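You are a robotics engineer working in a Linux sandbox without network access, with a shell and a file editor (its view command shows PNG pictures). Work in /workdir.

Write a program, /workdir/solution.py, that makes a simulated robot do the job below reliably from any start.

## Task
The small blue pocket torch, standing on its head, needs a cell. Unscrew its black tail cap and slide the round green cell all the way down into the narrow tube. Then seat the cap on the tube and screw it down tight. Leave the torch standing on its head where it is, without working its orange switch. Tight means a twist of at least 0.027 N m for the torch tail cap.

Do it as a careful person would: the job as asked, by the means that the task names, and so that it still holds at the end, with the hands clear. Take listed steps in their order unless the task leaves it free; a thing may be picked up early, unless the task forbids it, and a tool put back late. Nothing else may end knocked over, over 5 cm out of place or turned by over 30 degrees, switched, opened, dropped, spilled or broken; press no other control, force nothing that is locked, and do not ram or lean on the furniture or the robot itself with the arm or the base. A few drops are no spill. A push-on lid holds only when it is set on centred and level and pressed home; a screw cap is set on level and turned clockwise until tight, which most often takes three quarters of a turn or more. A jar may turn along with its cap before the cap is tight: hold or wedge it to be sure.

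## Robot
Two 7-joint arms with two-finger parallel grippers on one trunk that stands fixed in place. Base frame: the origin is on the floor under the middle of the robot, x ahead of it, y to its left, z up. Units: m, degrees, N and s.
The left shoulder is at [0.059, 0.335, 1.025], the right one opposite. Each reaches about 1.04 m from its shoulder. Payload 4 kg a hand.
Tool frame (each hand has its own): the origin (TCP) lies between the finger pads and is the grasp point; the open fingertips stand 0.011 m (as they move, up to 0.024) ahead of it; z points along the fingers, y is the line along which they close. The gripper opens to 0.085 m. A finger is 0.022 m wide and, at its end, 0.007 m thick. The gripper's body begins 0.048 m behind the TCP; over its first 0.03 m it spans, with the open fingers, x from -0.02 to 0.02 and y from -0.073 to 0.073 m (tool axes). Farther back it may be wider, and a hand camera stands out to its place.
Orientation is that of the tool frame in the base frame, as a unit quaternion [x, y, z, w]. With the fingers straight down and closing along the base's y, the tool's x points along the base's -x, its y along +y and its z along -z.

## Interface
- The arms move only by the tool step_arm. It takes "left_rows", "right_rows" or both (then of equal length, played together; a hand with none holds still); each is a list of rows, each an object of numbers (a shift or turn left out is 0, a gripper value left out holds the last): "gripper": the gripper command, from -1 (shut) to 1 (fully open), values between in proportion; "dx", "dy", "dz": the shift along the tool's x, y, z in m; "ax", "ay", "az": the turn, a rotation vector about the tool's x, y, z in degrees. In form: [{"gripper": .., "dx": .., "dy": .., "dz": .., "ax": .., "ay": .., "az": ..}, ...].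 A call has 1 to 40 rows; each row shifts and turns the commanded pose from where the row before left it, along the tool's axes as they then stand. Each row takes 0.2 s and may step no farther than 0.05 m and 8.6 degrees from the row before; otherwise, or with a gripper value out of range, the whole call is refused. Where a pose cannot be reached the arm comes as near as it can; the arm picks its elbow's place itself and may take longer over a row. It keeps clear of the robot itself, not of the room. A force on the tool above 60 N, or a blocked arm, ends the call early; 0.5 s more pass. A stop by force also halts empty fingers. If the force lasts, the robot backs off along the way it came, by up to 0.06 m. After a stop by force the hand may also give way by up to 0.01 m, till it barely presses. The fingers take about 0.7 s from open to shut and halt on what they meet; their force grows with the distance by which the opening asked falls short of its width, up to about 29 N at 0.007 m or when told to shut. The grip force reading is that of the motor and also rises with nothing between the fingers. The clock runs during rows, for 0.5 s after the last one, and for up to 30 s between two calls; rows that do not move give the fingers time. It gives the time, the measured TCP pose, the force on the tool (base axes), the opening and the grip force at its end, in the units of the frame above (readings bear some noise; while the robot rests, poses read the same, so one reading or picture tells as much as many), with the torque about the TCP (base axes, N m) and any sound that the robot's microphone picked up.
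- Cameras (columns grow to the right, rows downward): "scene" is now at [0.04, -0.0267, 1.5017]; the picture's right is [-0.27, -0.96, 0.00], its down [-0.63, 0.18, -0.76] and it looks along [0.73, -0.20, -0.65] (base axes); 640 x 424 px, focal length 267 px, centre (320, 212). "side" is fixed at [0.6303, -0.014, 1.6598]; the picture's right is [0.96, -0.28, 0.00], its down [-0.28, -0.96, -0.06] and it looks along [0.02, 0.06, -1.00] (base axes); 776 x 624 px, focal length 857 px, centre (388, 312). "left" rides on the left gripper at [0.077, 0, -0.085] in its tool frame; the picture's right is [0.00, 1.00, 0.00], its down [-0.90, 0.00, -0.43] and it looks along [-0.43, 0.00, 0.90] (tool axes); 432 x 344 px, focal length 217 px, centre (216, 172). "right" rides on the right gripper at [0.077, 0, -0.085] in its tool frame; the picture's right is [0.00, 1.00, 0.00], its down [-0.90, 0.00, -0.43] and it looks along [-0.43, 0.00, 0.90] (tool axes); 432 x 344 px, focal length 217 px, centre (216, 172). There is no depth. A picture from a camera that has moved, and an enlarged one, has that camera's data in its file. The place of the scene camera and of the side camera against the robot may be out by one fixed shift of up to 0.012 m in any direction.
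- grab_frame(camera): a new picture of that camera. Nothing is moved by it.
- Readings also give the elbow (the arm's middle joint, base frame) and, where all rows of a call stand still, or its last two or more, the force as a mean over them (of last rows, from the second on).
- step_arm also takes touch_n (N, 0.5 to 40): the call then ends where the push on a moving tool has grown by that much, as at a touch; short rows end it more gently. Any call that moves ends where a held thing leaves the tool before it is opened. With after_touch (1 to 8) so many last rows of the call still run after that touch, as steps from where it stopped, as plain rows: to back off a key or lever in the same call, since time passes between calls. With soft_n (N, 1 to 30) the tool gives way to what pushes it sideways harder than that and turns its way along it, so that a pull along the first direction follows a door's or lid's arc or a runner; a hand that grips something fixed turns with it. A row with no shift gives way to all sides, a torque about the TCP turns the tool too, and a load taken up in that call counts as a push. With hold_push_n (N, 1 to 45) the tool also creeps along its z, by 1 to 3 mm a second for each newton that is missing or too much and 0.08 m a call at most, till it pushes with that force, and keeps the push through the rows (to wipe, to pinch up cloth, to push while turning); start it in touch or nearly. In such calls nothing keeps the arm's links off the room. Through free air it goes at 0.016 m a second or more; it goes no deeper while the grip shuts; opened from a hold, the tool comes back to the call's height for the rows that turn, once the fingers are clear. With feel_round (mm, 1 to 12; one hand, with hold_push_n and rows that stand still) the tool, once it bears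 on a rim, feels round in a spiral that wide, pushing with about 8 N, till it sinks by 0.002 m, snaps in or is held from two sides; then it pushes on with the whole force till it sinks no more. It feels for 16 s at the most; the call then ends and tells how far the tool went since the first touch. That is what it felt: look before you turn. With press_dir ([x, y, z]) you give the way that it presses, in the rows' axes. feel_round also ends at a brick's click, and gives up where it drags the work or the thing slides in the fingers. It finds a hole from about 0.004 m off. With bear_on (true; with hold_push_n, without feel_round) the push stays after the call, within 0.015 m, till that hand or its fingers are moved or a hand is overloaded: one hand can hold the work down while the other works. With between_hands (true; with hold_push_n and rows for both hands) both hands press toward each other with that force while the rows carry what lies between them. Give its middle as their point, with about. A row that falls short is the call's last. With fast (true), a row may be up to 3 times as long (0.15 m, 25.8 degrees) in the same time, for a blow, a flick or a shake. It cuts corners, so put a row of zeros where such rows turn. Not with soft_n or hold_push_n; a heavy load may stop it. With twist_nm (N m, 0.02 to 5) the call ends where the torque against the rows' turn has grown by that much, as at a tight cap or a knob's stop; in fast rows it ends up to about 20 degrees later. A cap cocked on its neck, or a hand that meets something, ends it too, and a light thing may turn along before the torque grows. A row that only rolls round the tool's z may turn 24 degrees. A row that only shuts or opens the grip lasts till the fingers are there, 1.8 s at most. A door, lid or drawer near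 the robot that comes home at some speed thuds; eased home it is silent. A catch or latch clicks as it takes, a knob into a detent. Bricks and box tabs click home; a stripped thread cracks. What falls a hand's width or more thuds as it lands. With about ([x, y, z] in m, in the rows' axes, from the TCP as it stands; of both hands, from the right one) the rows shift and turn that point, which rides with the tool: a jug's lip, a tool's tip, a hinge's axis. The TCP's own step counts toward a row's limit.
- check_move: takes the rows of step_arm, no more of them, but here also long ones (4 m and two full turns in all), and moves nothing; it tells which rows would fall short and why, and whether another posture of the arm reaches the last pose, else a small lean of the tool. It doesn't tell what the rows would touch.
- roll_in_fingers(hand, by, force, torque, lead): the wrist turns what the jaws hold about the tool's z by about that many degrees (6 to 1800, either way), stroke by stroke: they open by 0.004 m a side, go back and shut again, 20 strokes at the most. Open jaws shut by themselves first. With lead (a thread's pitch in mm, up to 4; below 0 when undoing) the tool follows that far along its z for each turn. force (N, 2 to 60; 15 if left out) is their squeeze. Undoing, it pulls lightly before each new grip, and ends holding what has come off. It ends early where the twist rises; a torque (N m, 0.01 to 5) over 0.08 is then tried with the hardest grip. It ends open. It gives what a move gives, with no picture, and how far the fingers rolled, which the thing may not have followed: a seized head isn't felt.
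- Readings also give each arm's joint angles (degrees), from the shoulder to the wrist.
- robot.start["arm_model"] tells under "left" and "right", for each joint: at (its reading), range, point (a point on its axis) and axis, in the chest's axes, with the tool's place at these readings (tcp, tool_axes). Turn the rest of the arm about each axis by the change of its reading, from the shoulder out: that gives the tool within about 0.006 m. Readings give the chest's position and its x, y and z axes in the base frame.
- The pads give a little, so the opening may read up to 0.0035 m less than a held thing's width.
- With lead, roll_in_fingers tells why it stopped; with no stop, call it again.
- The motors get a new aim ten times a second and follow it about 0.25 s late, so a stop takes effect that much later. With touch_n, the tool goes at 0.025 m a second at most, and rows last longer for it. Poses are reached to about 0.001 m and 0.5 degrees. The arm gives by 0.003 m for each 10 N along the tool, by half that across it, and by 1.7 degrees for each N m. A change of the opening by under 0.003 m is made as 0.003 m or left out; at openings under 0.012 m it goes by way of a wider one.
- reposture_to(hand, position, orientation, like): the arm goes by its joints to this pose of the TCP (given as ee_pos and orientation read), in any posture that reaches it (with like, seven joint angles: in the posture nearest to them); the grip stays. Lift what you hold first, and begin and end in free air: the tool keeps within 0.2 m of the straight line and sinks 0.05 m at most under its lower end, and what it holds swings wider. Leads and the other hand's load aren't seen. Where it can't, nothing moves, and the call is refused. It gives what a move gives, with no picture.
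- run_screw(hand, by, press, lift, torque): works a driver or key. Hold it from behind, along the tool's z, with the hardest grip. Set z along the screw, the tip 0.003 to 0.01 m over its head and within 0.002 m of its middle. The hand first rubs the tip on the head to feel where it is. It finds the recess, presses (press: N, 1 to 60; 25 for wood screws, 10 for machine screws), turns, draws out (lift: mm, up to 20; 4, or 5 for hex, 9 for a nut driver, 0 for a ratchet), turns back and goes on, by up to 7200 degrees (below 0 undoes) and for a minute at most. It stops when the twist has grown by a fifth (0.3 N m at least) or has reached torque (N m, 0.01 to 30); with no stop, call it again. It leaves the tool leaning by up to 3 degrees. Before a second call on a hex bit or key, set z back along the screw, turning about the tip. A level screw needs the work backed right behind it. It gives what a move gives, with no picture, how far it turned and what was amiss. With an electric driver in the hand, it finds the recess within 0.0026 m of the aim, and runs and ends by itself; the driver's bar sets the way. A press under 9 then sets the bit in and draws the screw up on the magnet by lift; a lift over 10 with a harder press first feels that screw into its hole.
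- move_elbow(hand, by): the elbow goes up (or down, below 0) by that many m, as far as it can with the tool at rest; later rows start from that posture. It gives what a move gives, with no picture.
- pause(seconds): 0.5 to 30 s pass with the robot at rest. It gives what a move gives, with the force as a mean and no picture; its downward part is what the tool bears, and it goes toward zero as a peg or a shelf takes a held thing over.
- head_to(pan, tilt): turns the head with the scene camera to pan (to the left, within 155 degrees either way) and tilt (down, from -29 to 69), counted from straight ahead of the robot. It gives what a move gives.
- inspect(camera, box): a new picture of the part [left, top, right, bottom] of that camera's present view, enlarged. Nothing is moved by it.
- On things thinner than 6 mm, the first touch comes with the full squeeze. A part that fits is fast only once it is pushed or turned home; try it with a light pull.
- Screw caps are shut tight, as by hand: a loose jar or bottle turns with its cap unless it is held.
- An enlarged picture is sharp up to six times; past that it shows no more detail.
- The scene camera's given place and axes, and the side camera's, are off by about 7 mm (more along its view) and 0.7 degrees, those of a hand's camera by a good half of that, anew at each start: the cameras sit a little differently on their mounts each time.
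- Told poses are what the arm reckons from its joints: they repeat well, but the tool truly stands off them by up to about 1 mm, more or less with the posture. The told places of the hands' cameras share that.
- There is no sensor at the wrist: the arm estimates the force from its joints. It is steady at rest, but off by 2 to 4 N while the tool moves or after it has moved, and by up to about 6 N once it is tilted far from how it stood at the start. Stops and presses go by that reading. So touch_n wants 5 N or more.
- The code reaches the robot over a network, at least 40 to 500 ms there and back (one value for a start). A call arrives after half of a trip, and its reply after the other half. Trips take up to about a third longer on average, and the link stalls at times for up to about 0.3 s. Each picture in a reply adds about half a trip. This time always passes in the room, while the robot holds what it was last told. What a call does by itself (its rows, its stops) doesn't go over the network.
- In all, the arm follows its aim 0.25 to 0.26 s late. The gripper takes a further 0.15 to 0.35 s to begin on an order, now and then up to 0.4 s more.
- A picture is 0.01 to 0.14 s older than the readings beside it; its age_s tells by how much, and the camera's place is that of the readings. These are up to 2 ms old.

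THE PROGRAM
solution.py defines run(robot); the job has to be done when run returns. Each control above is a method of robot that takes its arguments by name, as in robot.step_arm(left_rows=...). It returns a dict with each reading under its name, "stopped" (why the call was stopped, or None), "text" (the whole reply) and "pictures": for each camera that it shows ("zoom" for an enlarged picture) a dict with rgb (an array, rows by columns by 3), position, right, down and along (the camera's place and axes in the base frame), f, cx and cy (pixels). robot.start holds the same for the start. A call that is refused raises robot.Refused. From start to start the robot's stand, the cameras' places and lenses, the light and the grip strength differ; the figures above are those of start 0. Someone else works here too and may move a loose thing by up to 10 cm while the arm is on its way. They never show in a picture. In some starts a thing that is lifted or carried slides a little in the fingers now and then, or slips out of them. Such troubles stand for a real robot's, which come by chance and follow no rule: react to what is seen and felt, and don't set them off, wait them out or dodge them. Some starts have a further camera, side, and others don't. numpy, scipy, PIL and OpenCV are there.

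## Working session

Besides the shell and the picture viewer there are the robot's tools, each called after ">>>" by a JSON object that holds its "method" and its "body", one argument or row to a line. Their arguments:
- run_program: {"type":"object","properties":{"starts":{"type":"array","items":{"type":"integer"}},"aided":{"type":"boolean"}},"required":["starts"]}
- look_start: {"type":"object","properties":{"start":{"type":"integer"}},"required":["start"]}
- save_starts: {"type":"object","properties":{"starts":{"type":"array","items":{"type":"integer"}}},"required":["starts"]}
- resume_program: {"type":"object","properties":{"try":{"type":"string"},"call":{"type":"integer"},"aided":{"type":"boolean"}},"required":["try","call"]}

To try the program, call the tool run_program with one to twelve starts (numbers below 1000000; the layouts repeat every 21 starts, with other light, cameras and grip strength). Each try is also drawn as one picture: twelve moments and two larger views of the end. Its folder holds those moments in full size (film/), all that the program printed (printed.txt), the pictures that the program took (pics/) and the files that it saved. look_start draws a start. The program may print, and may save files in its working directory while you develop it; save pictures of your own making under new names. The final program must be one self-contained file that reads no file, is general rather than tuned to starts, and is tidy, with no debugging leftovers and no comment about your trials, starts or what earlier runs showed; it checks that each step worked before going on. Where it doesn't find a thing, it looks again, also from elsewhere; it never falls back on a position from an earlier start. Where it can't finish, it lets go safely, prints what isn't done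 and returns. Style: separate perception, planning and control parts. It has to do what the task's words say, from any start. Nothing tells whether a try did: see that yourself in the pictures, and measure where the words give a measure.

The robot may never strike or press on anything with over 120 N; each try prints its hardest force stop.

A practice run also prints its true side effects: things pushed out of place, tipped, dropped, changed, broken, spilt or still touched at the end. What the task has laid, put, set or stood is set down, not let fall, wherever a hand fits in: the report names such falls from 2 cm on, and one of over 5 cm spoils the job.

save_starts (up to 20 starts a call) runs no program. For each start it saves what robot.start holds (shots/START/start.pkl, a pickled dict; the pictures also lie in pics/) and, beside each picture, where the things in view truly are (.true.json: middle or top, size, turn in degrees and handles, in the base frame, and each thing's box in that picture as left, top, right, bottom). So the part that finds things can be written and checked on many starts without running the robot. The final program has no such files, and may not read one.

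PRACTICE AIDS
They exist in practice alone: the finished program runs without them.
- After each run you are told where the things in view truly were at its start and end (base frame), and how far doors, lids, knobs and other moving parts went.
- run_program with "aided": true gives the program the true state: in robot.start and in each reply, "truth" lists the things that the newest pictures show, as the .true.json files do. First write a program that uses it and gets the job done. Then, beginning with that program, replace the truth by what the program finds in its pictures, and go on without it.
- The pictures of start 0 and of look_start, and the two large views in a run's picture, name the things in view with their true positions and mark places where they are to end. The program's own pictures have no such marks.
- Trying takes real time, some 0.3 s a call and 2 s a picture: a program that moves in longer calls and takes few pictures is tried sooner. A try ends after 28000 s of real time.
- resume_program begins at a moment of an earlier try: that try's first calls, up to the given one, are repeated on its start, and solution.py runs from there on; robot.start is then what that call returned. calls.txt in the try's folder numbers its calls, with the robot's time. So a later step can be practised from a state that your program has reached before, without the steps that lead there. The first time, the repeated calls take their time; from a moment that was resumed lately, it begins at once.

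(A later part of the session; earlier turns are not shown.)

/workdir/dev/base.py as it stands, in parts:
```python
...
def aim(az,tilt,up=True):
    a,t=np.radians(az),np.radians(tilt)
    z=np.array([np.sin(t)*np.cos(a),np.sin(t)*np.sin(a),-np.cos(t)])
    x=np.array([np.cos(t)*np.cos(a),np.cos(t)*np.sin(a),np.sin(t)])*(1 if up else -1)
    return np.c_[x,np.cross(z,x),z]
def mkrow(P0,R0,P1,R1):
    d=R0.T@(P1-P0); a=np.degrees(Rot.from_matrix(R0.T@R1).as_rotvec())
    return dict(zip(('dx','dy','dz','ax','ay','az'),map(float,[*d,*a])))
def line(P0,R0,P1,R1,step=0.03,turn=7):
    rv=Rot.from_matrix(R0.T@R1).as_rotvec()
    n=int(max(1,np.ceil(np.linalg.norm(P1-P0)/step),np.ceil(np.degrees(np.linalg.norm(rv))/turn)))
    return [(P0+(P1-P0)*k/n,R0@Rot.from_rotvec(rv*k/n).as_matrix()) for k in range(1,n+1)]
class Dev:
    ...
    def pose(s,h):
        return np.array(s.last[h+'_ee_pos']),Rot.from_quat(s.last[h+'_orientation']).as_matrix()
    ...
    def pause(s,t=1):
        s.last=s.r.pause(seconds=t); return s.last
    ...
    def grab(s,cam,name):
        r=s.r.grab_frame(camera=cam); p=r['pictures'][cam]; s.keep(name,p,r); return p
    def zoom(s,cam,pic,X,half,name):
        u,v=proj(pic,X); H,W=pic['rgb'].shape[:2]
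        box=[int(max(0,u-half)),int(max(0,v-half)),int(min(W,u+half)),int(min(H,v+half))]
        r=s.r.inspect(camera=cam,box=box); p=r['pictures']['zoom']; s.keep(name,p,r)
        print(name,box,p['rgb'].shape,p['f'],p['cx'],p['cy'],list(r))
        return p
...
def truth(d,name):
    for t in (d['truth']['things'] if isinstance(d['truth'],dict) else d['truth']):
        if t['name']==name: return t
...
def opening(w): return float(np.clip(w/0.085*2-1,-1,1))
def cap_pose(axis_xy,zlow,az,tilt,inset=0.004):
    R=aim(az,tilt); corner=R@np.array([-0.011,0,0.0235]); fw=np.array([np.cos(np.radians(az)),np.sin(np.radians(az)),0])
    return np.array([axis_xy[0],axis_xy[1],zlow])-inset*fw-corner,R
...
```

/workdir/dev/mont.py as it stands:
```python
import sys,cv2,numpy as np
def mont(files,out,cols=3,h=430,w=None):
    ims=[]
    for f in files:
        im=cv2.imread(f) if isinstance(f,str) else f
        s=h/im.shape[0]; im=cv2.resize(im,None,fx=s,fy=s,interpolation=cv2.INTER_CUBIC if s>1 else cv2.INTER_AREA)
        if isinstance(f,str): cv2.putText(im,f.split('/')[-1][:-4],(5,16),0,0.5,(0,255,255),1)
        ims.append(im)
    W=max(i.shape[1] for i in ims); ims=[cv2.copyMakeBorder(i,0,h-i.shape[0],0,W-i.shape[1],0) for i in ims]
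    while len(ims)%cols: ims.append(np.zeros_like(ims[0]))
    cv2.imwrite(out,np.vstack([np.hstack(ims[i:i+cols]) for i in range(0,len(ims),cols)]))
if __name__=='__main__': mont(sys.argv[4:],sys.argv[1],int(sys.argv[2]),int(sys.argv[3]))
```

View /workdir/viz/m.png

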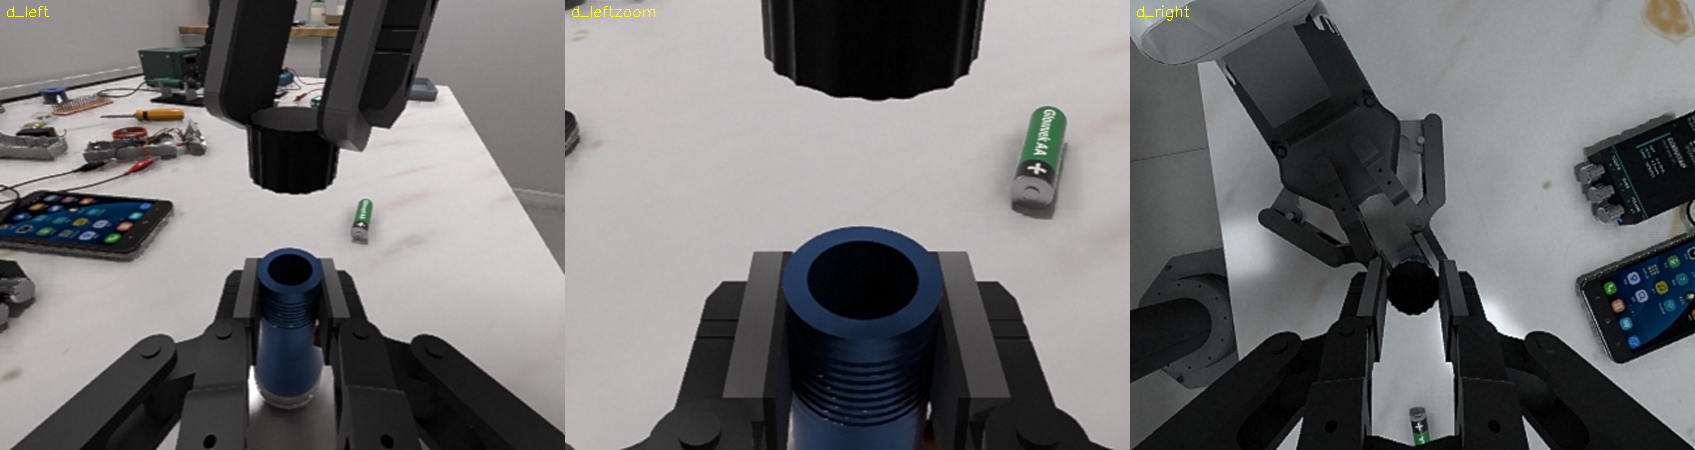

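```bash
cd /workdir; cat > dev/base2.py <<'E'
class Hand:
    def __init__(s,D,h): s.D=D; s.h=h; s.sync()
    def sync(s): s.P,s.R=s.D.pose(s.h)
    def send(s,rows,**kw):
        s.D.last=s.D.r.step_arm(**{s.h+'_rows':rows},**kw); return s.D.last['stopped']
    def go(s,P1,R1=None,step=0.03,turn=7,grip=None,still=0,**kw):
        poses=line(s.P,s.R,np.array(P1,float),s.R if R1 is None else R1,step,turn); rows=[]
        for P,R in poses:
            rows.append(mkrow(s.P,s.R,P,R)); s.P,s.R=P,R
            if grip is not None: rows[-1]['gripper']=grip
        rows+=[{'dx':0.0}]*still
        for i in range(0,len(rows),40):
            st=s.send(rows[i:i+40],**kw)
            if st: print('   STOP',st); s.sync(); break
        return st
    def err(s,tag=''):
        p,r=s.D.pose(s.h); print('   err',tag,s.h,(p-s.P)*1000,np.degrees(Rot.from_matrix(r@s.R.T).as_rotvec()))
    def grip(s,g): s.send([{'gripper':g}])
    def turn(s,A,deg,lead=0,per=7,**kw):
        n=int(np.ceil(abs(deg)/per)); a=s.R.T@Z*deg/n; d=s.R.T@Z*lead*deg/360/n
        rows=[dict(zip(('dx','dy','dz','ax','ay','az'),map(float,[*d,*a])))]*n
        R0=s.R
        st=s.send(rows,about=[float(v) for v in s.R.T@(np.array(A)-s.P)],**kw)
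        Q=Rot.from_rotvec(Z*np.radians(deg)).as_matrix()
        s.P=A+Q@(s.P-A)+Z*lead*deg/360; s.R=Q@s.R
        if st: print('   STOP',st); s.sync()
        return st,np.degrees(Rot.from_matrix(s.D.pose(s.h)[1]@R0.T).as_rotvec())[2]
def brief(D,tag):
    L=D.last; c=truth(L,'torch tail cap'); t=truth(L,'pocket torch'); e=truth(L,'rechargeable cell')
    print(f"[{tag}] t={L['time']} R {L['right_ee_pos']} F {L['right_ft_force']} Tz {L['right_wrist_torque'][2]} w {L['right_width']} | L F {L['left_ft_force']} Tz {L['left_wrist_torque'][2]} | cap {c and (c['centre'],c['yaw'],c['tilt'])} torch {t and (t['centre'],t['yaw'])} cell {e and (e['centre'],e['tilt'])}", [l for l in L['text'].split('\n') if not l.startswith(('left','right','time','chest','head'))])
E
cat > dev/e4.py <<'E'
def run(robot):
    D=Dev(robot); Lh=Hand(D,'left'); Rh=Hand(D,'right')
    T=np.array(truth(robot.start,'pocket torch')['centre']); C=np.array(truth(robot.start,'rechargeable cell')['centre'])
    R=aim(-70,80); G=np.array([T[0],T[1],0.8195])-0.010*R[:,2]
    Lh.go(G-0.10*R[:,2]+[0,0,0.12],R); Lh.go(G-0.06*R[:,2],R,still=3); Lh.err()
    Lh.go(G,R,step=0.015,grip=opening(0.05),still=3); Lh.err()
    Lh.grip(-1); Lh.err()
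    P,R=cap_pose(T,0.838,10,30); A=np.array([T[0],T[1],0.844])
    Rh.go(P+[0,0,0.08],R,grip=opening(0.04)); Rh.go(P+[0,0,0.02],R,still=3); Rh.err(); Rh.go(P,R,step=0.01,still=2); Rh.err()
    D.grab('left','a_left')
    for k in range(6):
        if k: Rh.grip(opening(0.034)); Rh.turn(A,-65,per=8); Rh.err()
        Rh.grip(-1); Rh.turn(A,65,lead=0.002); brief(D,f'undo{k}')
    Rh.go(Rh.P+[0,0,0.003],still=2); brief(D,'pull')
    Rh.go(Rh.P+[0,0,0.02],step=0.007); brief(D,'lifted')
    Q=np.array([T[0]-0.06,T[1]-0.07,0.76]); P,R=cap_pose(Q,0.762,40,30)
    Rh.go(P+[0,0,0.10],R); Rh.go(P+[0,0,0.006],R,still=2); Rh.err(); brief(D,'low')
    Rh.go(P-[0,0,0.006],step=0.002,touch_n=5); brief(D,'touch'); Rh.grip(opening(0.045)); brief(D,'open'); Rh.err()
    Rh.go(Rh.P+[0,0,0.06],still=3); Rh.err(); Rh.sync()
    p=D.grab('right','b_right'); D.zoom('right',p,Q,40,'b_rightzoom')
    R=aim(90,55); corner=R@np.array([-0.011,0,0.0235]); P=np.array([C[0],C[1]-0.025+0.006,0.7615])-corner
    Rh.go(P+[0,0,0.10],R,grip=opening(0.036)); Rh.go(P+[0,0,0.02],R,still=2)
    p=D.grab('right','c_right')
    Rh.go(P,step=0.005,still=2); Rh.err(); brief(D,'at cell'); Rh.grip(-1); brief(D,'cell gripped')
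    tip=R.T@(C+[0,0.025,0]-P); axis=R.T@np.array([0,1,0]); print('tip',tip)
    Rh.go(P+[0,0,0.05],step=0.01); brief(D,'cell up')
    p=D.grab('right','d_right'); D.zoom('right',p,Rh.P+Rh.R@(tip-0.02*axis),60,'d_rightzoom')
    R2=aim(20,35,False); print(R2@axis); M=np.array([T[0],T[1],0.836])
    Rh.go(Rh.P+[0,0,0.04]); Rh.go(M+[0,-0.07,0.02]-R2@tip,R2); Rh.go(M+[0,0,0.02]-R2@tip); Rh.go(M+[0,0,0.005]-R2@tip,step=0.008,still=2); Rh.err(); brief(D,'over')
    p=D.grab('right','e_right'); D.zoom('right',p,M+[0,0,0.012],50,'e_rightzoom')
    p=D.grab('left','e_left'); D.zoom('left',p,M+[0,0,0.012],60,'e_leftzoom')
    Rh.go(M-[0,0,0.045]-R2@tip,step=0.003,touch_n=6); brief(D,'in'); print('depth',M-(Rh.P+Rh.R@tip))
    p=D.grab('left','f_left'); D.zoom('left',p,M+[0,0,0.012],60,'f_leftzoom')
    Rh.grip(opening(0.03)); brief(D,'released'); Rh.go(Rh.P+[0,0,0.04],still=2); Rh.sync(); brief(D,'up')
    p=D.grab('left','g_left'); D.zoom('left',p,M,40,'g_leftzoom')
    Qc=np.array(truth(D.last,'torch tail cap')['centre']) if truth(D.last,'torch tail cap') else Q
    P,R=cap_pose(Qc,0.762,40,30)
    Rh.go(P+[0,0,0.14],R,grip=opening(0.04)); Rh.go(P+[0,0,0.02]); Rh.go(P,step=0.007,still=2); Rh.grip(-1); brief(D,'cap gripped')
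    Rh.go(P+[0,0,0.10],step=0.02); P,R=cap_pose(T,0.838,75,30); Rh.go(P+[0,0,0.024],R); Rh.go(P+[0,0,0.008],step=0.008,still=2); brief(D,'cap over'); Rh.err()
    p=D.grab('left','h_left'); D.zoom('left',p,M+[0,0,0.012],50,'h_leftzoom')
    D.pause(0.5)
E
cat dev/base.py dev/base2.py dev/e4.py > solution.py
```

```text
(no output)
```

>>> {"method": "run_program", "body": {
  "starts": [0],
  "aided": true
}}

```text
start 0: the program ran to its end; ended at 117 s after 72 calls; force stops 0; side effects: pocket torch is still touched; pocket torch/cap is still touched; picture: runs/006_start0/film.png
truly, at the start (base frame, m): pocket torch middle [0.73, 0.1, 0.798], turned -90.0 degrees; rechargeable cell middle [0.71, -0.05, 0.767], turned 90.0 degrees; pocket torch tube top [0.73, 0.1, 0.79], turned -90.0 degrees; torch tail cap middle [0.73, 0.1, 0.844], turned -90.0 degrees; pocket torch switch middle [0.715, 0.1, 0.802], slid to -0.0 (shut 0.0, open 0.006)
truly, at the end (base frame, m): pocket torch middle [0.73, 0.1, 0.798], turned -90.0 degrees; rechargeable cell middle [0.755, -0.013, 0.767], turned 164.0 degrees; pocket torch tube top [0.73, 0.1, 0.79], turned -90.0 degrees; torch tail cap middle [0.731, 0.1, 0.852], turned -61.0 degrees; pocket torch switch middle [0.715, 0.1, 0.802], slid to -0.0 (shut 0.0, open 0.006); treble knob middle [0.899, 0.152, 0.771], turned to 50.0 degrees (shut -135.0, open 135.0); bass knob middle [0.904, 0.133, 0.771], turned to -0.0 degrees (shut -135.0, open 135.0); volume knob middle [0.908, 0.114, 0.771], turned to 70.0 degrees (shut 0.0, open 270.0); amplifier middle [0.957, 0.145, 0.77], turned 102.0 degrees; phone middle [0.951, 0.036, 0.764], turned -78.0 degrees; amplifier power plug middle [1.013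, 0.181, 0.77], turned 102.0 degrees; red clip jaw middle [0.98, -0.079, 0.767], turned to -0.0 degrees (shut 0.0, open 14.0); red clip middle [0.979, -0.079, 0.764], turned 164.0 degrees; black test lead middle [1.05, 0.054, 0.765]; red torch lead middle [1.0, -0.106, 0.775]; small black clip jaw middle [1.035, -0.057, 0.767], turned to -0.0 degrees (shut 0.0, open 14.0)
truly, parts that move: pocket torch switch slides from 0 (shut) to 6 (open) mm: -0 at the start, -0 to -0 on the way, -0 at the end; treble knob turns from -135 (shut) to 135 (open) degrees: 50 at the start, 50 to 50 on the way, 50 at the end; bass knob turns from -135 (shut) to 135 (open) degrees: -0 at the start, -0 to -0 on the way, -0 at the end; volume knob turns from 0 (shut) to 270 (open) degrees: 70 at the start, 70 to 70 on the way, 70 at the end; cell tester sliding contact slides from 0 (shut) to 12 (open) mm: 0 at the start, 0 to 0 on the way, 0 at the end; red clip jaw turns from 0 (shut) to 14 (open) degrees: -0 at the start, -0 to -0 on the way, -0 at the end; small black clip jaw turns from 0 (shut) to 14 (open) degrees: -0 at the start, -0 to -0 on the way, -0 at the end
4, 0.8978] F [-1.0, 1.3, 0.4] Tz -0.03 w 0.0 | L F [-0.6, -1.1, 1.0] Tz 0.21 | cap ([0.67, 0.029, 0.768], -96.0, 0) torch ([0.73, 0.1, 0.798], -90.0) cell ([0.755, -0.013, 0.767], 63) []
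e_rightzoom [153, 139, 253, 239] (344, 432, 3) 746.5 260.7 113.5 ['stopped', 'text', '3.44 times; it has an f, cx and cy of its own', 'truth', 'pictures']
e_leftzoom [155, 122, 275, 242] (344, 432, 3) 622.1 218.9 143.3 ['stopped', 'text', '2.87 times; it has an f, cx and cy of its own', 'truth', 'pictures']
   STOP stopped in row 16 (right hand): the force on the tool changed by as much as was asked; the commanded pose now lies on the row's line, as far along as the tool got
[in] t=97.7 R [0.7143, 0.0943, 0.8594] F [-1.9, -0.3, 1.9] Tz 0.0 w 0.0 | L F [-0.6, -1.8, 1.0] Tz 0.21 | cap ([0.67, 0.029, 0.768], -96.0, 0) torch ([0.73, 0.1, 0.798], -90.0) cell ([0.755, -0.013, 0.767], 63) ["stopped in row 16 (right hand): the force on the tool changed by as much as was asked; the commanded pose now lies on the row's line, as far along as the tool got"]
depth [ 0.0186 -0.0148  0.0323]
f_leftzoom [156, 122, 276, 242] (344, 432, 3) 622.1 216.0 143.3 ['stopped', 'text', '2.87 times; it has an f, cx and cy of its own', 'truth', 'pictures']
[released] t=99.4 R [0.714, 0.0936, 0.8587] F [-1.9, 0.7, -0.2] Tz -0.04 w 0.0301 | L F [-0.8, -1.5, 1.3] Tz 0.23 | cap ([0.67, 0.029, 0.768], -96.0, 0) torch ([0.73, 0.1, 0.798], -90.0) cell ([0.755, -0.013, 0.767], 63) []
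[up] t=100.9 R [0.7135, 0.094, 0.8994] F [-0.9, 1.8, -0.9] Tz -0.17 w 0.0301 | L F [-0.8, -1.3, 1.3] Tz 0.21 | cap ([0.67, 0.029, 0.768], -96.0, 0) torch ([0.73, 0.1, 0.798], -90.0) cell ([0.755, -0.013, 0.767], 63) []
g_leftzoom [176, 161, 256, 241] (344, 432, 3) 933.1 216.0 47.3 ['stopped', 'text', '4.30 times; it has an f, cx and cy of its own', 'truth', 'pictures']
[cap gripped] t=110.1 R [0.6666, 0.0249, 0.7872] F [-1.5, 0.4, -0.1] Tz -0.03 w 0.0252 | L F [-0.9, -1.5, 1.5] Tz 0.25 | cap ([0.671, 0.028, 0.768], -96.0, 0) torch ([0.73, 0.1, 0.798], -90.0) cell ([0.755, -0.013, 0.767], 63) []
[cap over] t=115.2 R [0.7293, 0.0943, 0.8714] F [-2.1, 1.5, 0.4] Tz 0.09 w 0.0252 | L F [-0.9, -1.7, 1.3] Tz 0.28 | cap ([0.731, 0.1, 0.852], -61.0, 0) torch ([0.73, 0.1, 0.798], -90.0) cell ([0.755, -0.013, 0.767], 63) []
   err  right [ 0.9108  0.3117 -0.4516] [ 0.1626 -0.0821 -0.1549]
h_leftzoom [166, 132, 266, 232] (344, 432, 3) 746.5 216.0 137.6 ['stopped', 'text', '3.44 times; it has an f, cx and cy of its own', 'truth', 'pictures']
```

```bash
cd /workdir/runs/006_start0; cut -c1-250 printed.txt | head -38; python3 ../../dev/mont.py ../../viz/m.png 3 400 b_right.png b_rightzoom.png c_right.png d_right.png d_rightzoom.png e_right.png f_left.png h_left.png h_leftzoom.png; cat calls.txt | tr '\n' ';'
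```

```text
   err  left [-0.3223  0.5208  0.3446] [ 0.1949 -0.0342 -0.0726]
   err  left [-0.6318 -0.0542 -0.0365] [ 0.1949 -0.0342 -0.0726]
   err  left [-0.5318  0.0458  0.1635] [ 0.1949 -0.0342 -0.0726]
   err  right [ 0.0292  0.1807 -0.1516] [-0.0736 -0.1434  0.0727]
   err  right [ 0.3292  0.0807 -0.2516] [-0.1128 -0.0357  0.1855]
[undo0] t=23.8 R [0.7285, 0.0948, 0.8645] F [-1.3, 1.9, -0.3] Tz 0.14 w 0.0248 | L F [-1.3, -2.2, 0.8] Tz 0.25 | cap ([0.73, 0.1, 0.845], -25.0, 0) torch ([0.73, 0.1, 0.798], -90.0) cell ([0.71, -0.05, 0.767], 0) []
   err  right [ 0.6292 -0.1193 -0.5127] [-0.2033  0.0675  0.0483]
[undo1] t=31.7 R [0.7284, 0.0948, 0.8641] F [-1.3, 1.2, 1.3] Tz -0.21 w 0.0248 | L F [0.7, -1.9, 0.6] Tz 0.01 | cap ([0.73, 0.1, 0.845], 40.0, 0) torch ([0.73, 0.1, 0.798], -90.0) cell ([0.71, -0.05, 0.767], 0) []
   err  right [ 0.5292 -0.0193 -1.3738] [-0.0736 -0.1434  0.0727]
[undo2] t=39.6 R [0.7286, 0.0947, 0.8647] F [-2.0, 0.6, 3.9] Tz -0.08 w 0.0248 | L F [0.2, -1.6, 0.8] Tz 0.05 | cap ([0.73, 0.1, 0.845], 105.0, 0) torch ([0.73, 0.1, 0.798], -90.0) cell ([0.71, -0.05, 0.767], 0) []
   err  right [ 0.2292  0.4807 -0.8349] [-0.1032 -0.146   0.1829]
[undo3] t=47.1 R [0.7289, 0.0947, 0.8645] F [-1.4, 1.2, 1.8] Tz 0.03 w 0.0252 | L F [1.1, -1.8, 0.8] Tz 0.11 | cap ([0.73, 0.1, 0.846], 170.0, 0) torch ([0.73, 0.1, 0.798], -90.0) cell ([0.71, -0.05, 0.767], 0) []
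   err  right [ 0.7292  0.1807 -1.796 ] [-0.2624  0.0623  0.2689]
[undo4] t=55.7 R [0.7289, 0.0943, 0.8641] F [-2.8, 2.5, -1.0] Tz 0.04 w 0.0252 | L F [0.6, -2.8, 0.4] Tz 0.27 | cap ([0.73, 0.1, 0.846], -126.0, 0) torch ([0.73, 0.1, 0.798], -90.0) cell ([0.71, -0.05, 0.767], 0) []
   err  right [ 0.2292 -0.0193 -2.3572] [-0.2449  0.2046  0.1515]
[undo5] t=63.8 R [0.7291, 0.0945, 0.8645] F [-0.5, 2.0, 0.0] Tz 0.09 w 0.0252 | L F [-1.3, -1.5, 0.4] Tz 0.33 | cap ([0.73, 0.099, 0.846], -60.0, 0) torch ([0.73, 0.1, 0.798], -90.0) cell ([0.71, -0.05, 0.767], 0) []
[pull] t=65.1 R [0.7286, 0.0943, 0.8674] F [0.1, 1.9, -0.2] Tz -0.05 w 0.0252 | L F [-1.7, -1.0, 0.4] Tz 0.34 | cap ([0.73, 0.099, 0.85], -60.0, 0) torch ([0.73, 0.1, 0.798], -90.0) cell ([0.71, -0.05, 0.767], 0) []
[lifted] t=66.3 R [0.7287, 0.0942, 0.8877] F [-0.8, 1.3, -0.9] Tz -0.19 w 0.0252 | L F [-1.8, -1.0, 0.2] Tz 0.32 | cap ([0.73, 0.099, 0.87], -60.0, 0) torch ([0.73, 0.1, 0.798], -90.0) cell ([0.71, -0.05, 0.767], 0) []
   err  right [ 0.7676 -0.0995 -2.0516] [-0.063  -0.1372  0.1729]
[low] t=70.0 R [0.666, 0.0259, 0.7918] F [-1.9, 2.3, 1.0] Tz -0.33 w 0.0252 | L F [-1.6, -1.2, 0.7] Tz 0.31 | cap ([0.67, 0.029, 0.774], -95.0, 0) torch ([0.73, 0.1, 0.798], -90.0) cell ([0.71, -0.05, 0.767], 0) []
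   STOP stopped in row 7 (right hand): the force on the tool changed by as much as was asked; the commanded pose now lies on the row's line, as far along as the tool got
[touch] t=72.1 R [0.6665, 0.026, 0.7863] F [-2.4, 2.0, 1.6] Tz -0.02 w 0.0252 | L F [-1.9, -1.2, 0.8] Tz 0.33 | cap ([0.671, 0.029, 0.768], -95.0, 0) torch ([0.73, 0.1, 0.798], -90.0) cell ([0.71, -0.05, 0.767], 0) ["stopped in row 7 (right hand): th
[open] t=73.5 R [0.6664, 0.026, 0.7863] F [-2.1, 1.5, 0.7] Tz -0.07 w 0.0451 | L F [-1.8, -1.2, 0.5] Tz 0.31 | cap ([0.67, 0.029, 0.768], -96.0, 0) torch ([0.73, 0.1, 0.798], -90.0) cell ([0.71, -0.05, 0.767], 0) []
   err  right [-0.1  0.   0. ] [-0.464   0.2154  0.0115]
   err  right [-0.5 -0.2  0.2] [-0.464   0.2154  0.0115]
b_rightzoom [173, 169, 253, 249] (344, 432, 3) 933.1 228.9 12.9 ['stopped', 'text', '4.30 times; it has an f, cx and cy of its own', 'truth', 'pictures']
   err  right [ 0.4     0.2407 -1.0897] [ 0.1587  0.1466 -0.1063]
[at cell] t=81.9 R [0.7104, -0.0817, 0.7829] F [-1.4, 2.2, 1.7] Tz -0.08 w 0.036 | L F [-1.6, -1.0, 1.0] Tz 0.34 | cap ([0.67, 0.029, 0.768], -96.0, 0) torch ([0.73, 0.1, 0.798], -90.0) cell ([0.71, -0.05, 0.767], 0) []
[cell gripped] t=83.3 R [0.7105, -0.0817, 0.783] F [-1.4, 1.9, 1.6] Tz -0.09 w 0.014 | L F [-1.5, -1.2, 1.0] Tz 0.34 | cap ([0.67, 0.029, 0.768], -96.0, 0) torch ([0.73, 0.1, 0.798], -90.0) cell ([0.71, -0.05, 0.767], 1) []
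tip [ 0.0187 -0.      0.0564]
[cell up] t=85.2 R [0.7104, -0.0813, 0.8328] F [-0.6, 1.8, -0.4] Tz -0.14 w 0.014 | L F [-1.4, -1.2, 0.9] Tz 0.34 | cap ([0.67, 0.029, 0.768], -96.0, 0) torch ([0.73, 0.1, 0.798], -90.0) cell ([0.71, -0.05, 0.817], 1) []
d_rightzoom [153, 125, 273, 245] (344, 432, 3) 622.1 224.6 134.7 ['stopped', 'text', '2.87 times; it has an f, cx and cy of its own', 'truth', 'pictures']
[-0. -0. -1.]
   STOP stopped in row 14 (right hand): the held thing left the tool; the commanded pose is now the measured one
   err  right [ 0.2651  0.2108 -0.1407] [ 0.1118 -0.0104  0.0139]
[over] t=92.9 R [0.7143, 0.0944, 0.8978] F [-1.0, 1.3, 0.4] Tz -0.03 w 0.0 | L F [-0.6, -1.1, 1.0] Tz 0.21 | cap ([0.67, 0.029, 0.768], -96.0, 0) torch ([0.73, 0.1, 0.798], -90.0) cell ([0.755, -0.013, 0.767], 63) []
e_rightzoom [153, 139, 253, 239] (344, 432, 3) 746.5 260.7 113.5 ['stopped', 'text', '3.44 times; it has an f, cx and cy of its own', 'truth', 'pictures']
e_leftzoom [155, 122, 275, 242] (344, 432, 3) 622.1 218.9 143.3 ['stopped', 'text', '2.87 times; it has an f, cx and cy of its own', 'truth', 'pictures']
1 4.4 s step_arm;2 6.7 s step_arm;3 8.7 s step_arm;4 10.6 s step_arm;5 16.3 s step_arm;6 17.9 s step_arm;7 19.6 s step_arm;8 19.7 s grab_frame;9 21.2 s step_arm;10 23.8 s step_arm;11 25.1 s step_arm;12 27.6 s step_arm;13 29.0 s step_arm;14 31.7 s step_arm;15 32.9 s step_arm;16 35.5 s step_arm;17 37.0 s step_arm;18 39.6 s step_arm;19 40.6 s step_arm;20 43.2 s step_arm;21 44.5 s step_arm;22 47.1 s step_arm;23 48.4 s step_arm;24 51.6 s step_arm;25 53.0 s step_arm;26 55.7 s step_arm;27 57.4 s step_arm;28 60.0 s step_arm;29 61.2 s step_arm;30 63.8 s step_arm;31 65.1 s step_arm;32 66.3 s step_arm;33 68.1 s step_arm;34 70.0 s step_arm;35 72.1 s step_arm;36 73.5 s step_arm;37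 75.3 s step_arm;38 75.5 s grab_frame;39 75.7 s inspect;40 78.0 s step_arm;41 79.7 s step_arm;42 79.8 s grab_frame;43 81.9 s step_arm;44 83.3 s step_arm;45 85.2 s step_arm;46 85.3 s grab_frame;47 85.5 s inspect;48 86.7 s step_arm;49 90.1 s step_arm;50 91.5 s step_arm;51 92.9 s step_arm;52 93.1 s grab_frame;53 93.3 s inspect;54 93.5 s grab_frame;55 93.7 s inspect;56 97.7 s step_arm;57 97.9 s grab_frame;58 98.1 s inspect;59 99.4 s step_arm;60 100.9 s step_arm;61 101.1 s grab_frame;62 101.3 s inspect;63 105.8 s step_arm;64 107.2 s step_arm;65 108.8 s step_arm;66 110.1 s step_arm;67 111.7 s step_arm;68 113.6 s step_arm;69 115.2 s step_arm;70 115.4 s grab_frame;71 115.6 s inspect;72 117.0 s pause;
```

View /workdir/viz/m.png

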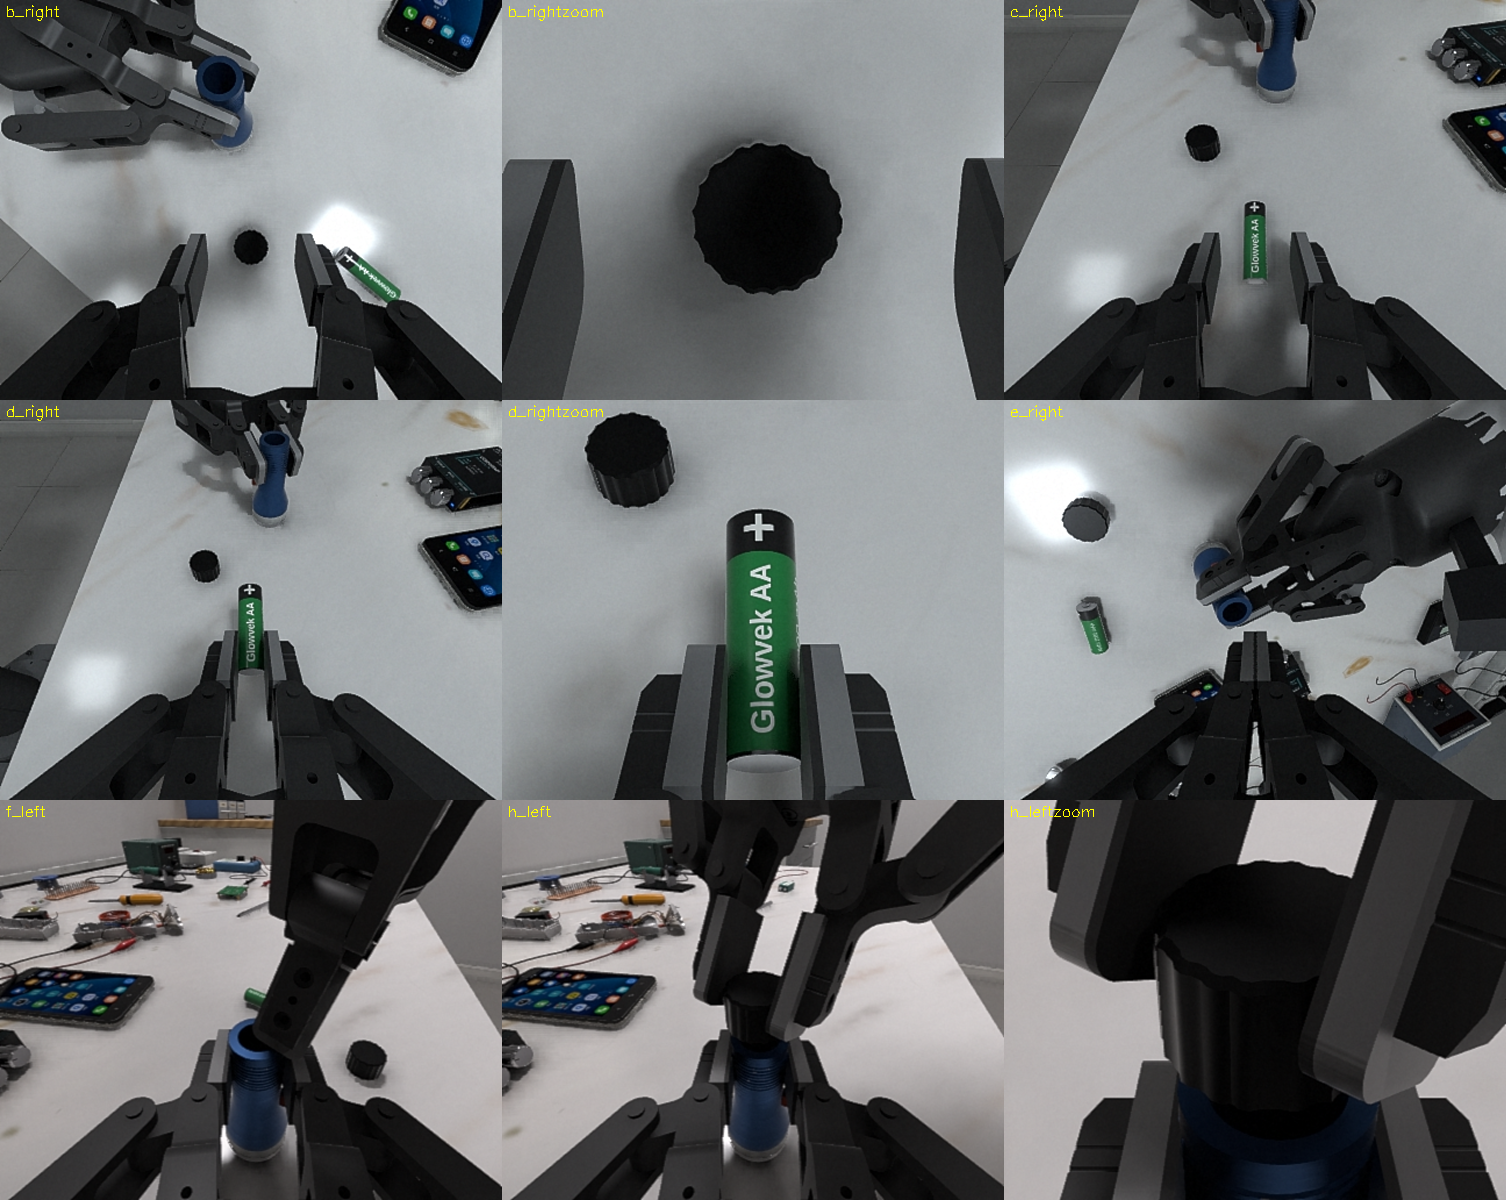

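```bash
cd /workdir; cat > dev/e5.py <<'E'
def run(robot):
    D=Dev(robot); Rh=Hand(D,'right'); tip=np.array([0.0187,0,0.0564])
    R2=aim(20,35,False); M=np.array([0.73,0.1,0.836])
    Rh.go(Rh.P+[0,0,0.04])
    for P,R in line(Rh.P,Rh.R,M+[0,-0.07,0.02]-R2@tip,R2,0.03,7):
        st=Rh.go(P,R); e=truth(D.last,'rechargeable cell'); p,r=D.pose('right')
        print(D.last['time'],D.last['right_width'],D.last['right_ft_force'],e and (r.T@(np.array(e['centre'])-p)*1000,e['tilt'],e['yaw'],e['centre']))
        if st: break
    M2=M+[0,-0.07,0.02]
    p=D.grab('left','e_left'); D.zoom('left',p,M2+[0,0,0.022],60,'e_leftzoom')
    for k in range(4):
        D.pause(2); e=truth(D.last,'rechargeable cell'); p,r=D.pose('right')
        print(D.last['time'],D.last['right_width'],D.last['right_ft_force'],e and (r.T@(np.array(e['centre'])-p)*1000,e['tilt'],e['yaw'],e['centre']))
E
cat dev/base.py dev/base2.py dev/e5.py > solution.py
```

```text
(no output)
```

>>> {"method": "resume_program", "body": {
  "try": "006_start0",
  "call": 47,
  "aided": true
}}

```text
start 0: the program ran to its end; ended at 114 s after 26 calls; force stops 0; side effects: cell is still touched; pocket torch is still touched; picture: runs/007_start0/film.png
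truly, at the start (base frame, m): pocket torch middle [0.73, 0.1, 0.798], turned -90.0 degrees; rechargeable cell middle [0.71, -0.05, 0.767], turned 90.0 degrees; pocket torch tube top [0.73, 0.1, 0.79], turned -90.0 degrees; torch tail cap middle [0.73, 0.1, 0.844], turned -90.0 degrees; pocket torch switch middle [0.715, 0.1, 0.802], slid to -0.0 (shut 0.0, open 0.006)
truly, at the end (base frame, m): pocket torch middle [0.73, 0.1, 0.798], turned -90.0 degrees; rechargeable cell middle [0.729, 0.03, 0.881], turned 14.0 degrees; pocket torch tube top [0.73, 0.1, 0.79], turned -90.0 degrees; pocket torch switch middle [0.715, 0.1, 0.802], slid to -0.0 (shut 0.0, open 0.006); torch tail cap middle [0.67, 0.029, 0.768], turned -96.0 degrees; treble knob middle [0.899, 0.152, 0.771], turned to 50.0 degrees (shut -135.0, open 135.0); bass knob middle [0.904, 0.133, 0.771], turned to -0.0 degrees (shut -135.0, open 135.0); volume knob middle [0.908, 0.114, 0.771], turned to 70.0 degrees (shut 0.0, open 270.0); amplifier middle [0.957, 0.145, 0.77], turned 102.0 degrees; phone middle [0.951, 0.036, 0.764], turned -78.0 degrees; amplifier power plug middle [1.013, 0.181, 0.77], turned 102.0 degrees; red clip jaw middle [0.98, -0.079, 0.767], turned to -0.0 degrees (shut 0.0, open 14.0); red clip middle [0.979, -0.079, 0.764], turned 164.0 degrees; black test lead middle [1.05, 0.054, 0.765]; torch reflector middle [0.961, -0.157, 0.777], turned -58.0 degrees; red torch lead middle [1.0, -0.106, 0.775]
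truly, parts that move: pocket torch switch slides from 0 (shut) to 6 (open) mm: -0 at the start, -0 to -0 on the way, -0 at the end; treble knob turns from -135 (shut) to 135 (open) degrees: 50 at the start, 50 to 50 on the way, 50 at the end; bass knob turns from -135 (shut) to 135 (open) degrees: -0 at the start, -0 to -0 on the way, -0 at the end; volume knob turns from 0 (shut) to 270 (open) degrees: 70 at the start, 70 to 70 on the way, 70 at the end; cell tester sliding contact slides from 0 (shut) to 12 (open) mm: 0 at the start, 0 to 0 on the way, 0 at the end; red clip jaw turns from 0 (shut) to 14 (open) degrees: -0 at the start, -0 to -0 on the way, -0 at the end; small black clip jaw turns from 0 (shut) to 14 (open) degrees: -0 at the start, -0 to -0 on the way, -0 at the end
87.6 0.014 [-1.0, 2.5, -0.3] (array([ 4.7663, -0.241 , 35.1523]), 6, 95.0, [0.71, -0.046, 0.857])
88.5 0.014 [-1.2, 2.6, -0.1] (array([ 4.8322, -0.2411, 34.6934]), 11, 99.0, [0.709, -0.042, 0.858])
89.3 0.014 [-0.2, 1.5, 0.2] (array([ 4.6875, -1.0563, 34.5769]), 17, 103.0, [0.708, -0.038, 0.858])
90.2 0.014 [-0.7, 1.9, -0.1] (array([ 5.1688, -0.7377, 35.1453]), 22, 107.0, [0.707, -0.033, 0.858])
91.0 0.014 [0.1, 1.4, -0.1] (array([ 4.7182, -0.7722, 35.0942]), 28, 110.0, [0.708, -0.03, 0.858])
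92.0 0.014 [-0.7, 1.3, 0.2] (array([ 5.0309, -0.0047, 34.8269]), 33, 113.0, [0.709, -0.025, 0.86])
92.8 0.014 [-1.8, 1.5, -0.2] (array([ 5.2942, -0.2389, 35.2553]), 38, 116.0, [0.709, -0.021, 0.86])
93.6 0.014 [-1.1, 0.8, -1.2] (array([ 4.531 , -0.2512, 35.0561]), 43, 119.0, [0.71, -0.018, 0.861])
94.5 0.014 [-0.8, -0.4, -0.6] (array([ 4.4666, -0.3279, 34.7609]), 51, 121.0, [0.711, -0.014, 0.862])
95.3 0.014 [-1.2, 0.7, -0.8] (array([ 4.9126, -0.724 , 35.1272]), 56, 123.0, [0.712, -0.01, 0.862])
96.1 0.014 [-0.6, 0.2, -1.3] (array([ 4.4585, -0.4824, 35.582 ]), 61, 126.0, [0.714, -0.007, 0.864])
97.0 0.014 [-0.6, 0.3, -0.3] (array([ 4.9557, -0.4846, 35.6289]), 65, 128.0, [0.715, -0.002, 0.865])
97.8 0.014 [-1.8, 1.0, 1.0] (array([ 4.4289, -0.711 , 35.2643]), 70, 130.0, [0.717, 0.002, 0.867])
98.8 0.014 [-2.2, 1.2, -0.6] (array([ 5.2122,  0.017 , 35.0252]), 74, 132.0, [0.718, 0.007, 0.869])
99.8 0.014 [-2.1, 0.0, -1.2] (array([ 5.0142, -0.4066, 34.6897]), 78, 134.0, [0.72, 0.01, 0.871])
100.6 0.014 [-1.6, 0.7, -1.2] (array([ 5.0061, -0.4143, 35.6554]), 82, 135.0, [0.722, 0.015, 0.873])
101.4 0.014 [-1.7, 1.2, -1.5] (array([ 4.8612, -0.6903, 35.3721]), 85, 136.0, [0.725, 0.019, 0.876])
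102.3 0.014 [-0.9, 1.4, 0.0] (array([ 5.1387, -0.4468, 34.9579]), 88, 131.0, [0.726, 0.024, 0.878])
103.1 0.014 [-1.1, 0.7, 0.6] (array([ 5.4991, -0.0292, 35.0367]), 91, 2.0, [0.729, 0.029, 0.881])
e_leftzoom [193, 21, 313, 141] (344, 432, 3) 622.1 109.9 432.9 ['stopped', 'text', '2.87 times; it has an f, cx and cy of its own', 'truth', 'pictures']
106.2 0.014 [-1.1, 0.7, 0.4] (array([ 5.3058,  0.0706, 35.4191]), 91, 8.0, [0.729, 0.03, 0.881])
108.9 0.014 [-0.8, 0.5, 0.4] (array([ 5.3058,  0.0706, 35.4191]), 91, 10.0, [0.729, 0.03, 0.881])
111.5 0.014 [-0.6, 0.7, 0.4] (array([ 5.3058,  0.0706, 35.4191]), 91, 12.0, [0.729, 0.03, 0.881])
114.2 0.014 [-0.9, 0.7, 0.3] (array([ 5.3058,  0.0706, 35.4191]), 91, 14.0, [0.729, 0.03, 0.881])
```

```bash
cd /workdir; cat > dev/e5.py <<'E'
def run(robot):
    D=Dev(robot); Rh=Hand(D,'right'); tip=np.array([0.0187,0,0.0564])
    R2=aim(20,35,False); M=np.array([0.73,0.1,0.836])
    Rh.go(Rh.P+[0,0,0.04]); P1,R1=Rh.P,Rh.R; D.grab('scene','s')
    for k in range(6):
        P,R=(M+[0,-0.07,0.02]-R2@tip,R2) if k%2==0 else (P1,R1)
        st=Rh.go(P,R); e=truth(D.last,'rechargeable cell'); p,r=D.pose('right')
        print(D.last['time'],D.last['right_width'],D.last['right_ft_force'],e and (r.T@(np.array(e['centre'])-p)*1000,e['tilt'],e['yaw'],e['centre']))
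        if st: print(D.last['text']); break
E
cat dev/base.py dev/base2.py dev/e5.py > solution.py
```

```text
(no output)
```

>>> {"method": "resume_program", "body": {
  "try": "006_start0",
  "call": 47,
  "aided": true
}}

```text
start 0: the program ran to its end; ended at 91 s after 3 calls; force stops 0; side effects: pocket torch is still touched; picture: runs/008_start0/film.png
truly, at the start (base frame, m): pocket torch middle [0.73, 0.1, 0.798], turned -90.0 degrees; rechargeable cell middle [0.71, -0.05, 0.767], turned 90.0 degrees; pocket torch tube top [0.73, 0.1, 0.79], turned -90.0 degrees; torch tail cap middle [0.73, 0.1, 0.844], turned -90.0 degrees; pocket torch switch middle [0.715, 0.1, 0.802], slid to -0.0 (shut 0.0, open 0.006)
truly, at the end (base frame, m): pocket torch middle [0.73, 0.1, 0.798], turned -90.0 degrees; rechargeable cell middle [0.767, 0.015, 0.767], turned 179.0 degrees; pocket torch tube top [0.73, 0.1, 0.79], turned -90.0 degrees; pocket torch switch middle [0.715, 0.1, 0.802], slid to -0.0 (shut 0.0, open 0.006); torch tail cap middle [0.67, 0.029, 0.768], turned -96.0 degrees; treble knob middle [0.899, 0.152, 0.771], turned to 50.0 degrees (shut -135.0, open 135.0); bass knob middle [0.904, 0.133, 0.771], turned to -0.0 degrees (shut -135.0, open 135.0); volume knob middle [0.908, 0.114, 0.771], turned to 70.0 degrees (shut 0.0, open 270.0); amplifier middle [0.957, 0.145, 0.77], turned 102.0 degrees; phone middle [0.951, 0.036, 0.764], turned -78.0 degrees; amplifier power plug middle [1.013, 0.181, 0.77], turned 102.0 degrees; red clip jaw middle [0.98, -0.079, 0.767], turned to -0.0 degrees (shut 0.0, open 14.0); red clip middle [0.979, -0.079, 0.764], turned 164.0 degrees; torch reflector middle [0.961, -0.157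, 0.777], turned -58.0 degrees; black test lead middle [1.05, 0.054, 0.765]; red torch lead middle [1.0, -0.106, 0.775]
truly, parts that move: pocket torch switch slides from 0 (shut) to 6 (open) mm: -0 at the start, -0 to -0 on the way, -0 at the end; treble knob turns from -135 (shut) to 135 (open) degrees: 50 at the start, 50 to 50 on the way, 50 at the end; bass knob turns from -135 (shut) to 135 (open) degrees: -0 at the start, -0 to -0 on the way, -0 at the end; volume knob turns from 0 (shut) to 270 (open) degrees: 70 at the start, 70 to 70 on the way, 70 at the end; red clip jaw turns from 0 (shut) to 14 (open) degrees: -0 at the start, -0 to -0 on the way, -0 at the end
   STOP stopped in row 16 (right hand): the held thing left the tool; the commanded pose is now the measured one
90.9 0.0 [-0.9, 1.4, 0.3] (array([ -2.5655, -25.8022, 146.6635]), 26, 179.0, [0.767, 0.015, 0.767])
time: 90.9
left_ee_pos: [0.7261, 0.1095, 0.8213]
left_orientation: [0.628, -0.441, 0.526, 0.367]
left_ft_force: [-1.5, -1.5, 1.3]
left_wrist_torque: [0.22, -0.2, 0.33]
left_width: 0.0241
left_gripper_force: 28.4
left_joint angles: [-24.6, 80.0, -35.3, 74.5, -67.6, 49.9, 144.8]
left_elbow: [0.4339, 0.508, 1.101]
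right_ee_pos: [0.7123, 0.0041, 0.9051]
right_orientation: [0.006, 0.976, 0.127, 0.179]
right_ft_force: [-0.9, 1.4, 0.3]
right_wrist_torque: [-0.22, -0.07, -0.13]
right_width: 0.0
right_gripper_force: 22.1
right_joint angles: [4.5, 57.3, -50.6, 63.7, 50.2, 51.9, 125.6]
right_elbow: [0.411, -0.31, 1.2559]
right joints allow a turn about the tool's z of: [360.0, -50.0]
chest position: [0.0, 0.0, 1.0249]
chest axes: [[1.0, 0.0, 0.0], [0.0, 1.0, 0.0], [0.0, 0.0, 1.0]]
head pan, tilt: [-15.6, 40.9]
stopped in row 16 (right hand): the held thing left the tool; the commanded pose is now the measured one
```

```bash
cd /workdir; cat > dev/e6.py <<'E'
def run(robot):
    D=Dev(robot); Rh=Hand(D,'right')
    C=np.array(truth(robot.start,'rechargeable cell')['centre']); T=np.array(truth(robot.start,'pocket torch')['centre'])
    R=aim(90,55); corner=R@np.array([-0.011,0,0.0235])
    P=np.array([C[0],C[1]-0.025+0.006,0.7615])-corner
    Rh.go(P+[0,0,0.10],R,grip=opening(0.036)); D.grab('right','c_right'); D.pause(0.5)
    C2=np.array(truth(D.last,'rechargeable cell')['centre']); print('cell moved',C2-C,truth(D.last,'rechargeable cell')['yaw'],'torch',truth(D.last,'pocket torch'))
    if np.linalg.norm(C2-C)>0.003: return
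    Rh.go(P+[0,0,0.02],R,still=2); Rh.go(P,step=0.005,still=2); Rh.grip(-1)
    tip=R.T@(C+[0,0.025,0]-P); R2=aim(20,35,False); M=np.array([T[0],T[1],0.836])
    Rh.go(P+[0,0,0.05],step=0.01); Rh.go(Rh.P+[0,0,0.04]); P1,R1=Rh.P,Rh.R
    for k in range(6):
        P,R=(M+[0,-0.07,0.02]-R2@tip,R2) if k%2==0 else (P1,R1)
        st=Rh.go(P,R); e=truth(D.last,'rechargeable cell'); p,r=D.pose('right')
        print('MOVE',k,D.last['time'],D.last['right_width'],D.last['right_gripper_force'],e and (r.T@(np.array(e['centre'])-p)*1000,e['tilt'],e['yaw'],e['centre']))
        if st or D.last['right_width']<0.005: break
E
cat dev/base.py dev/base2.py dev/e6.py > solution.py
```

```text
(no output)
```

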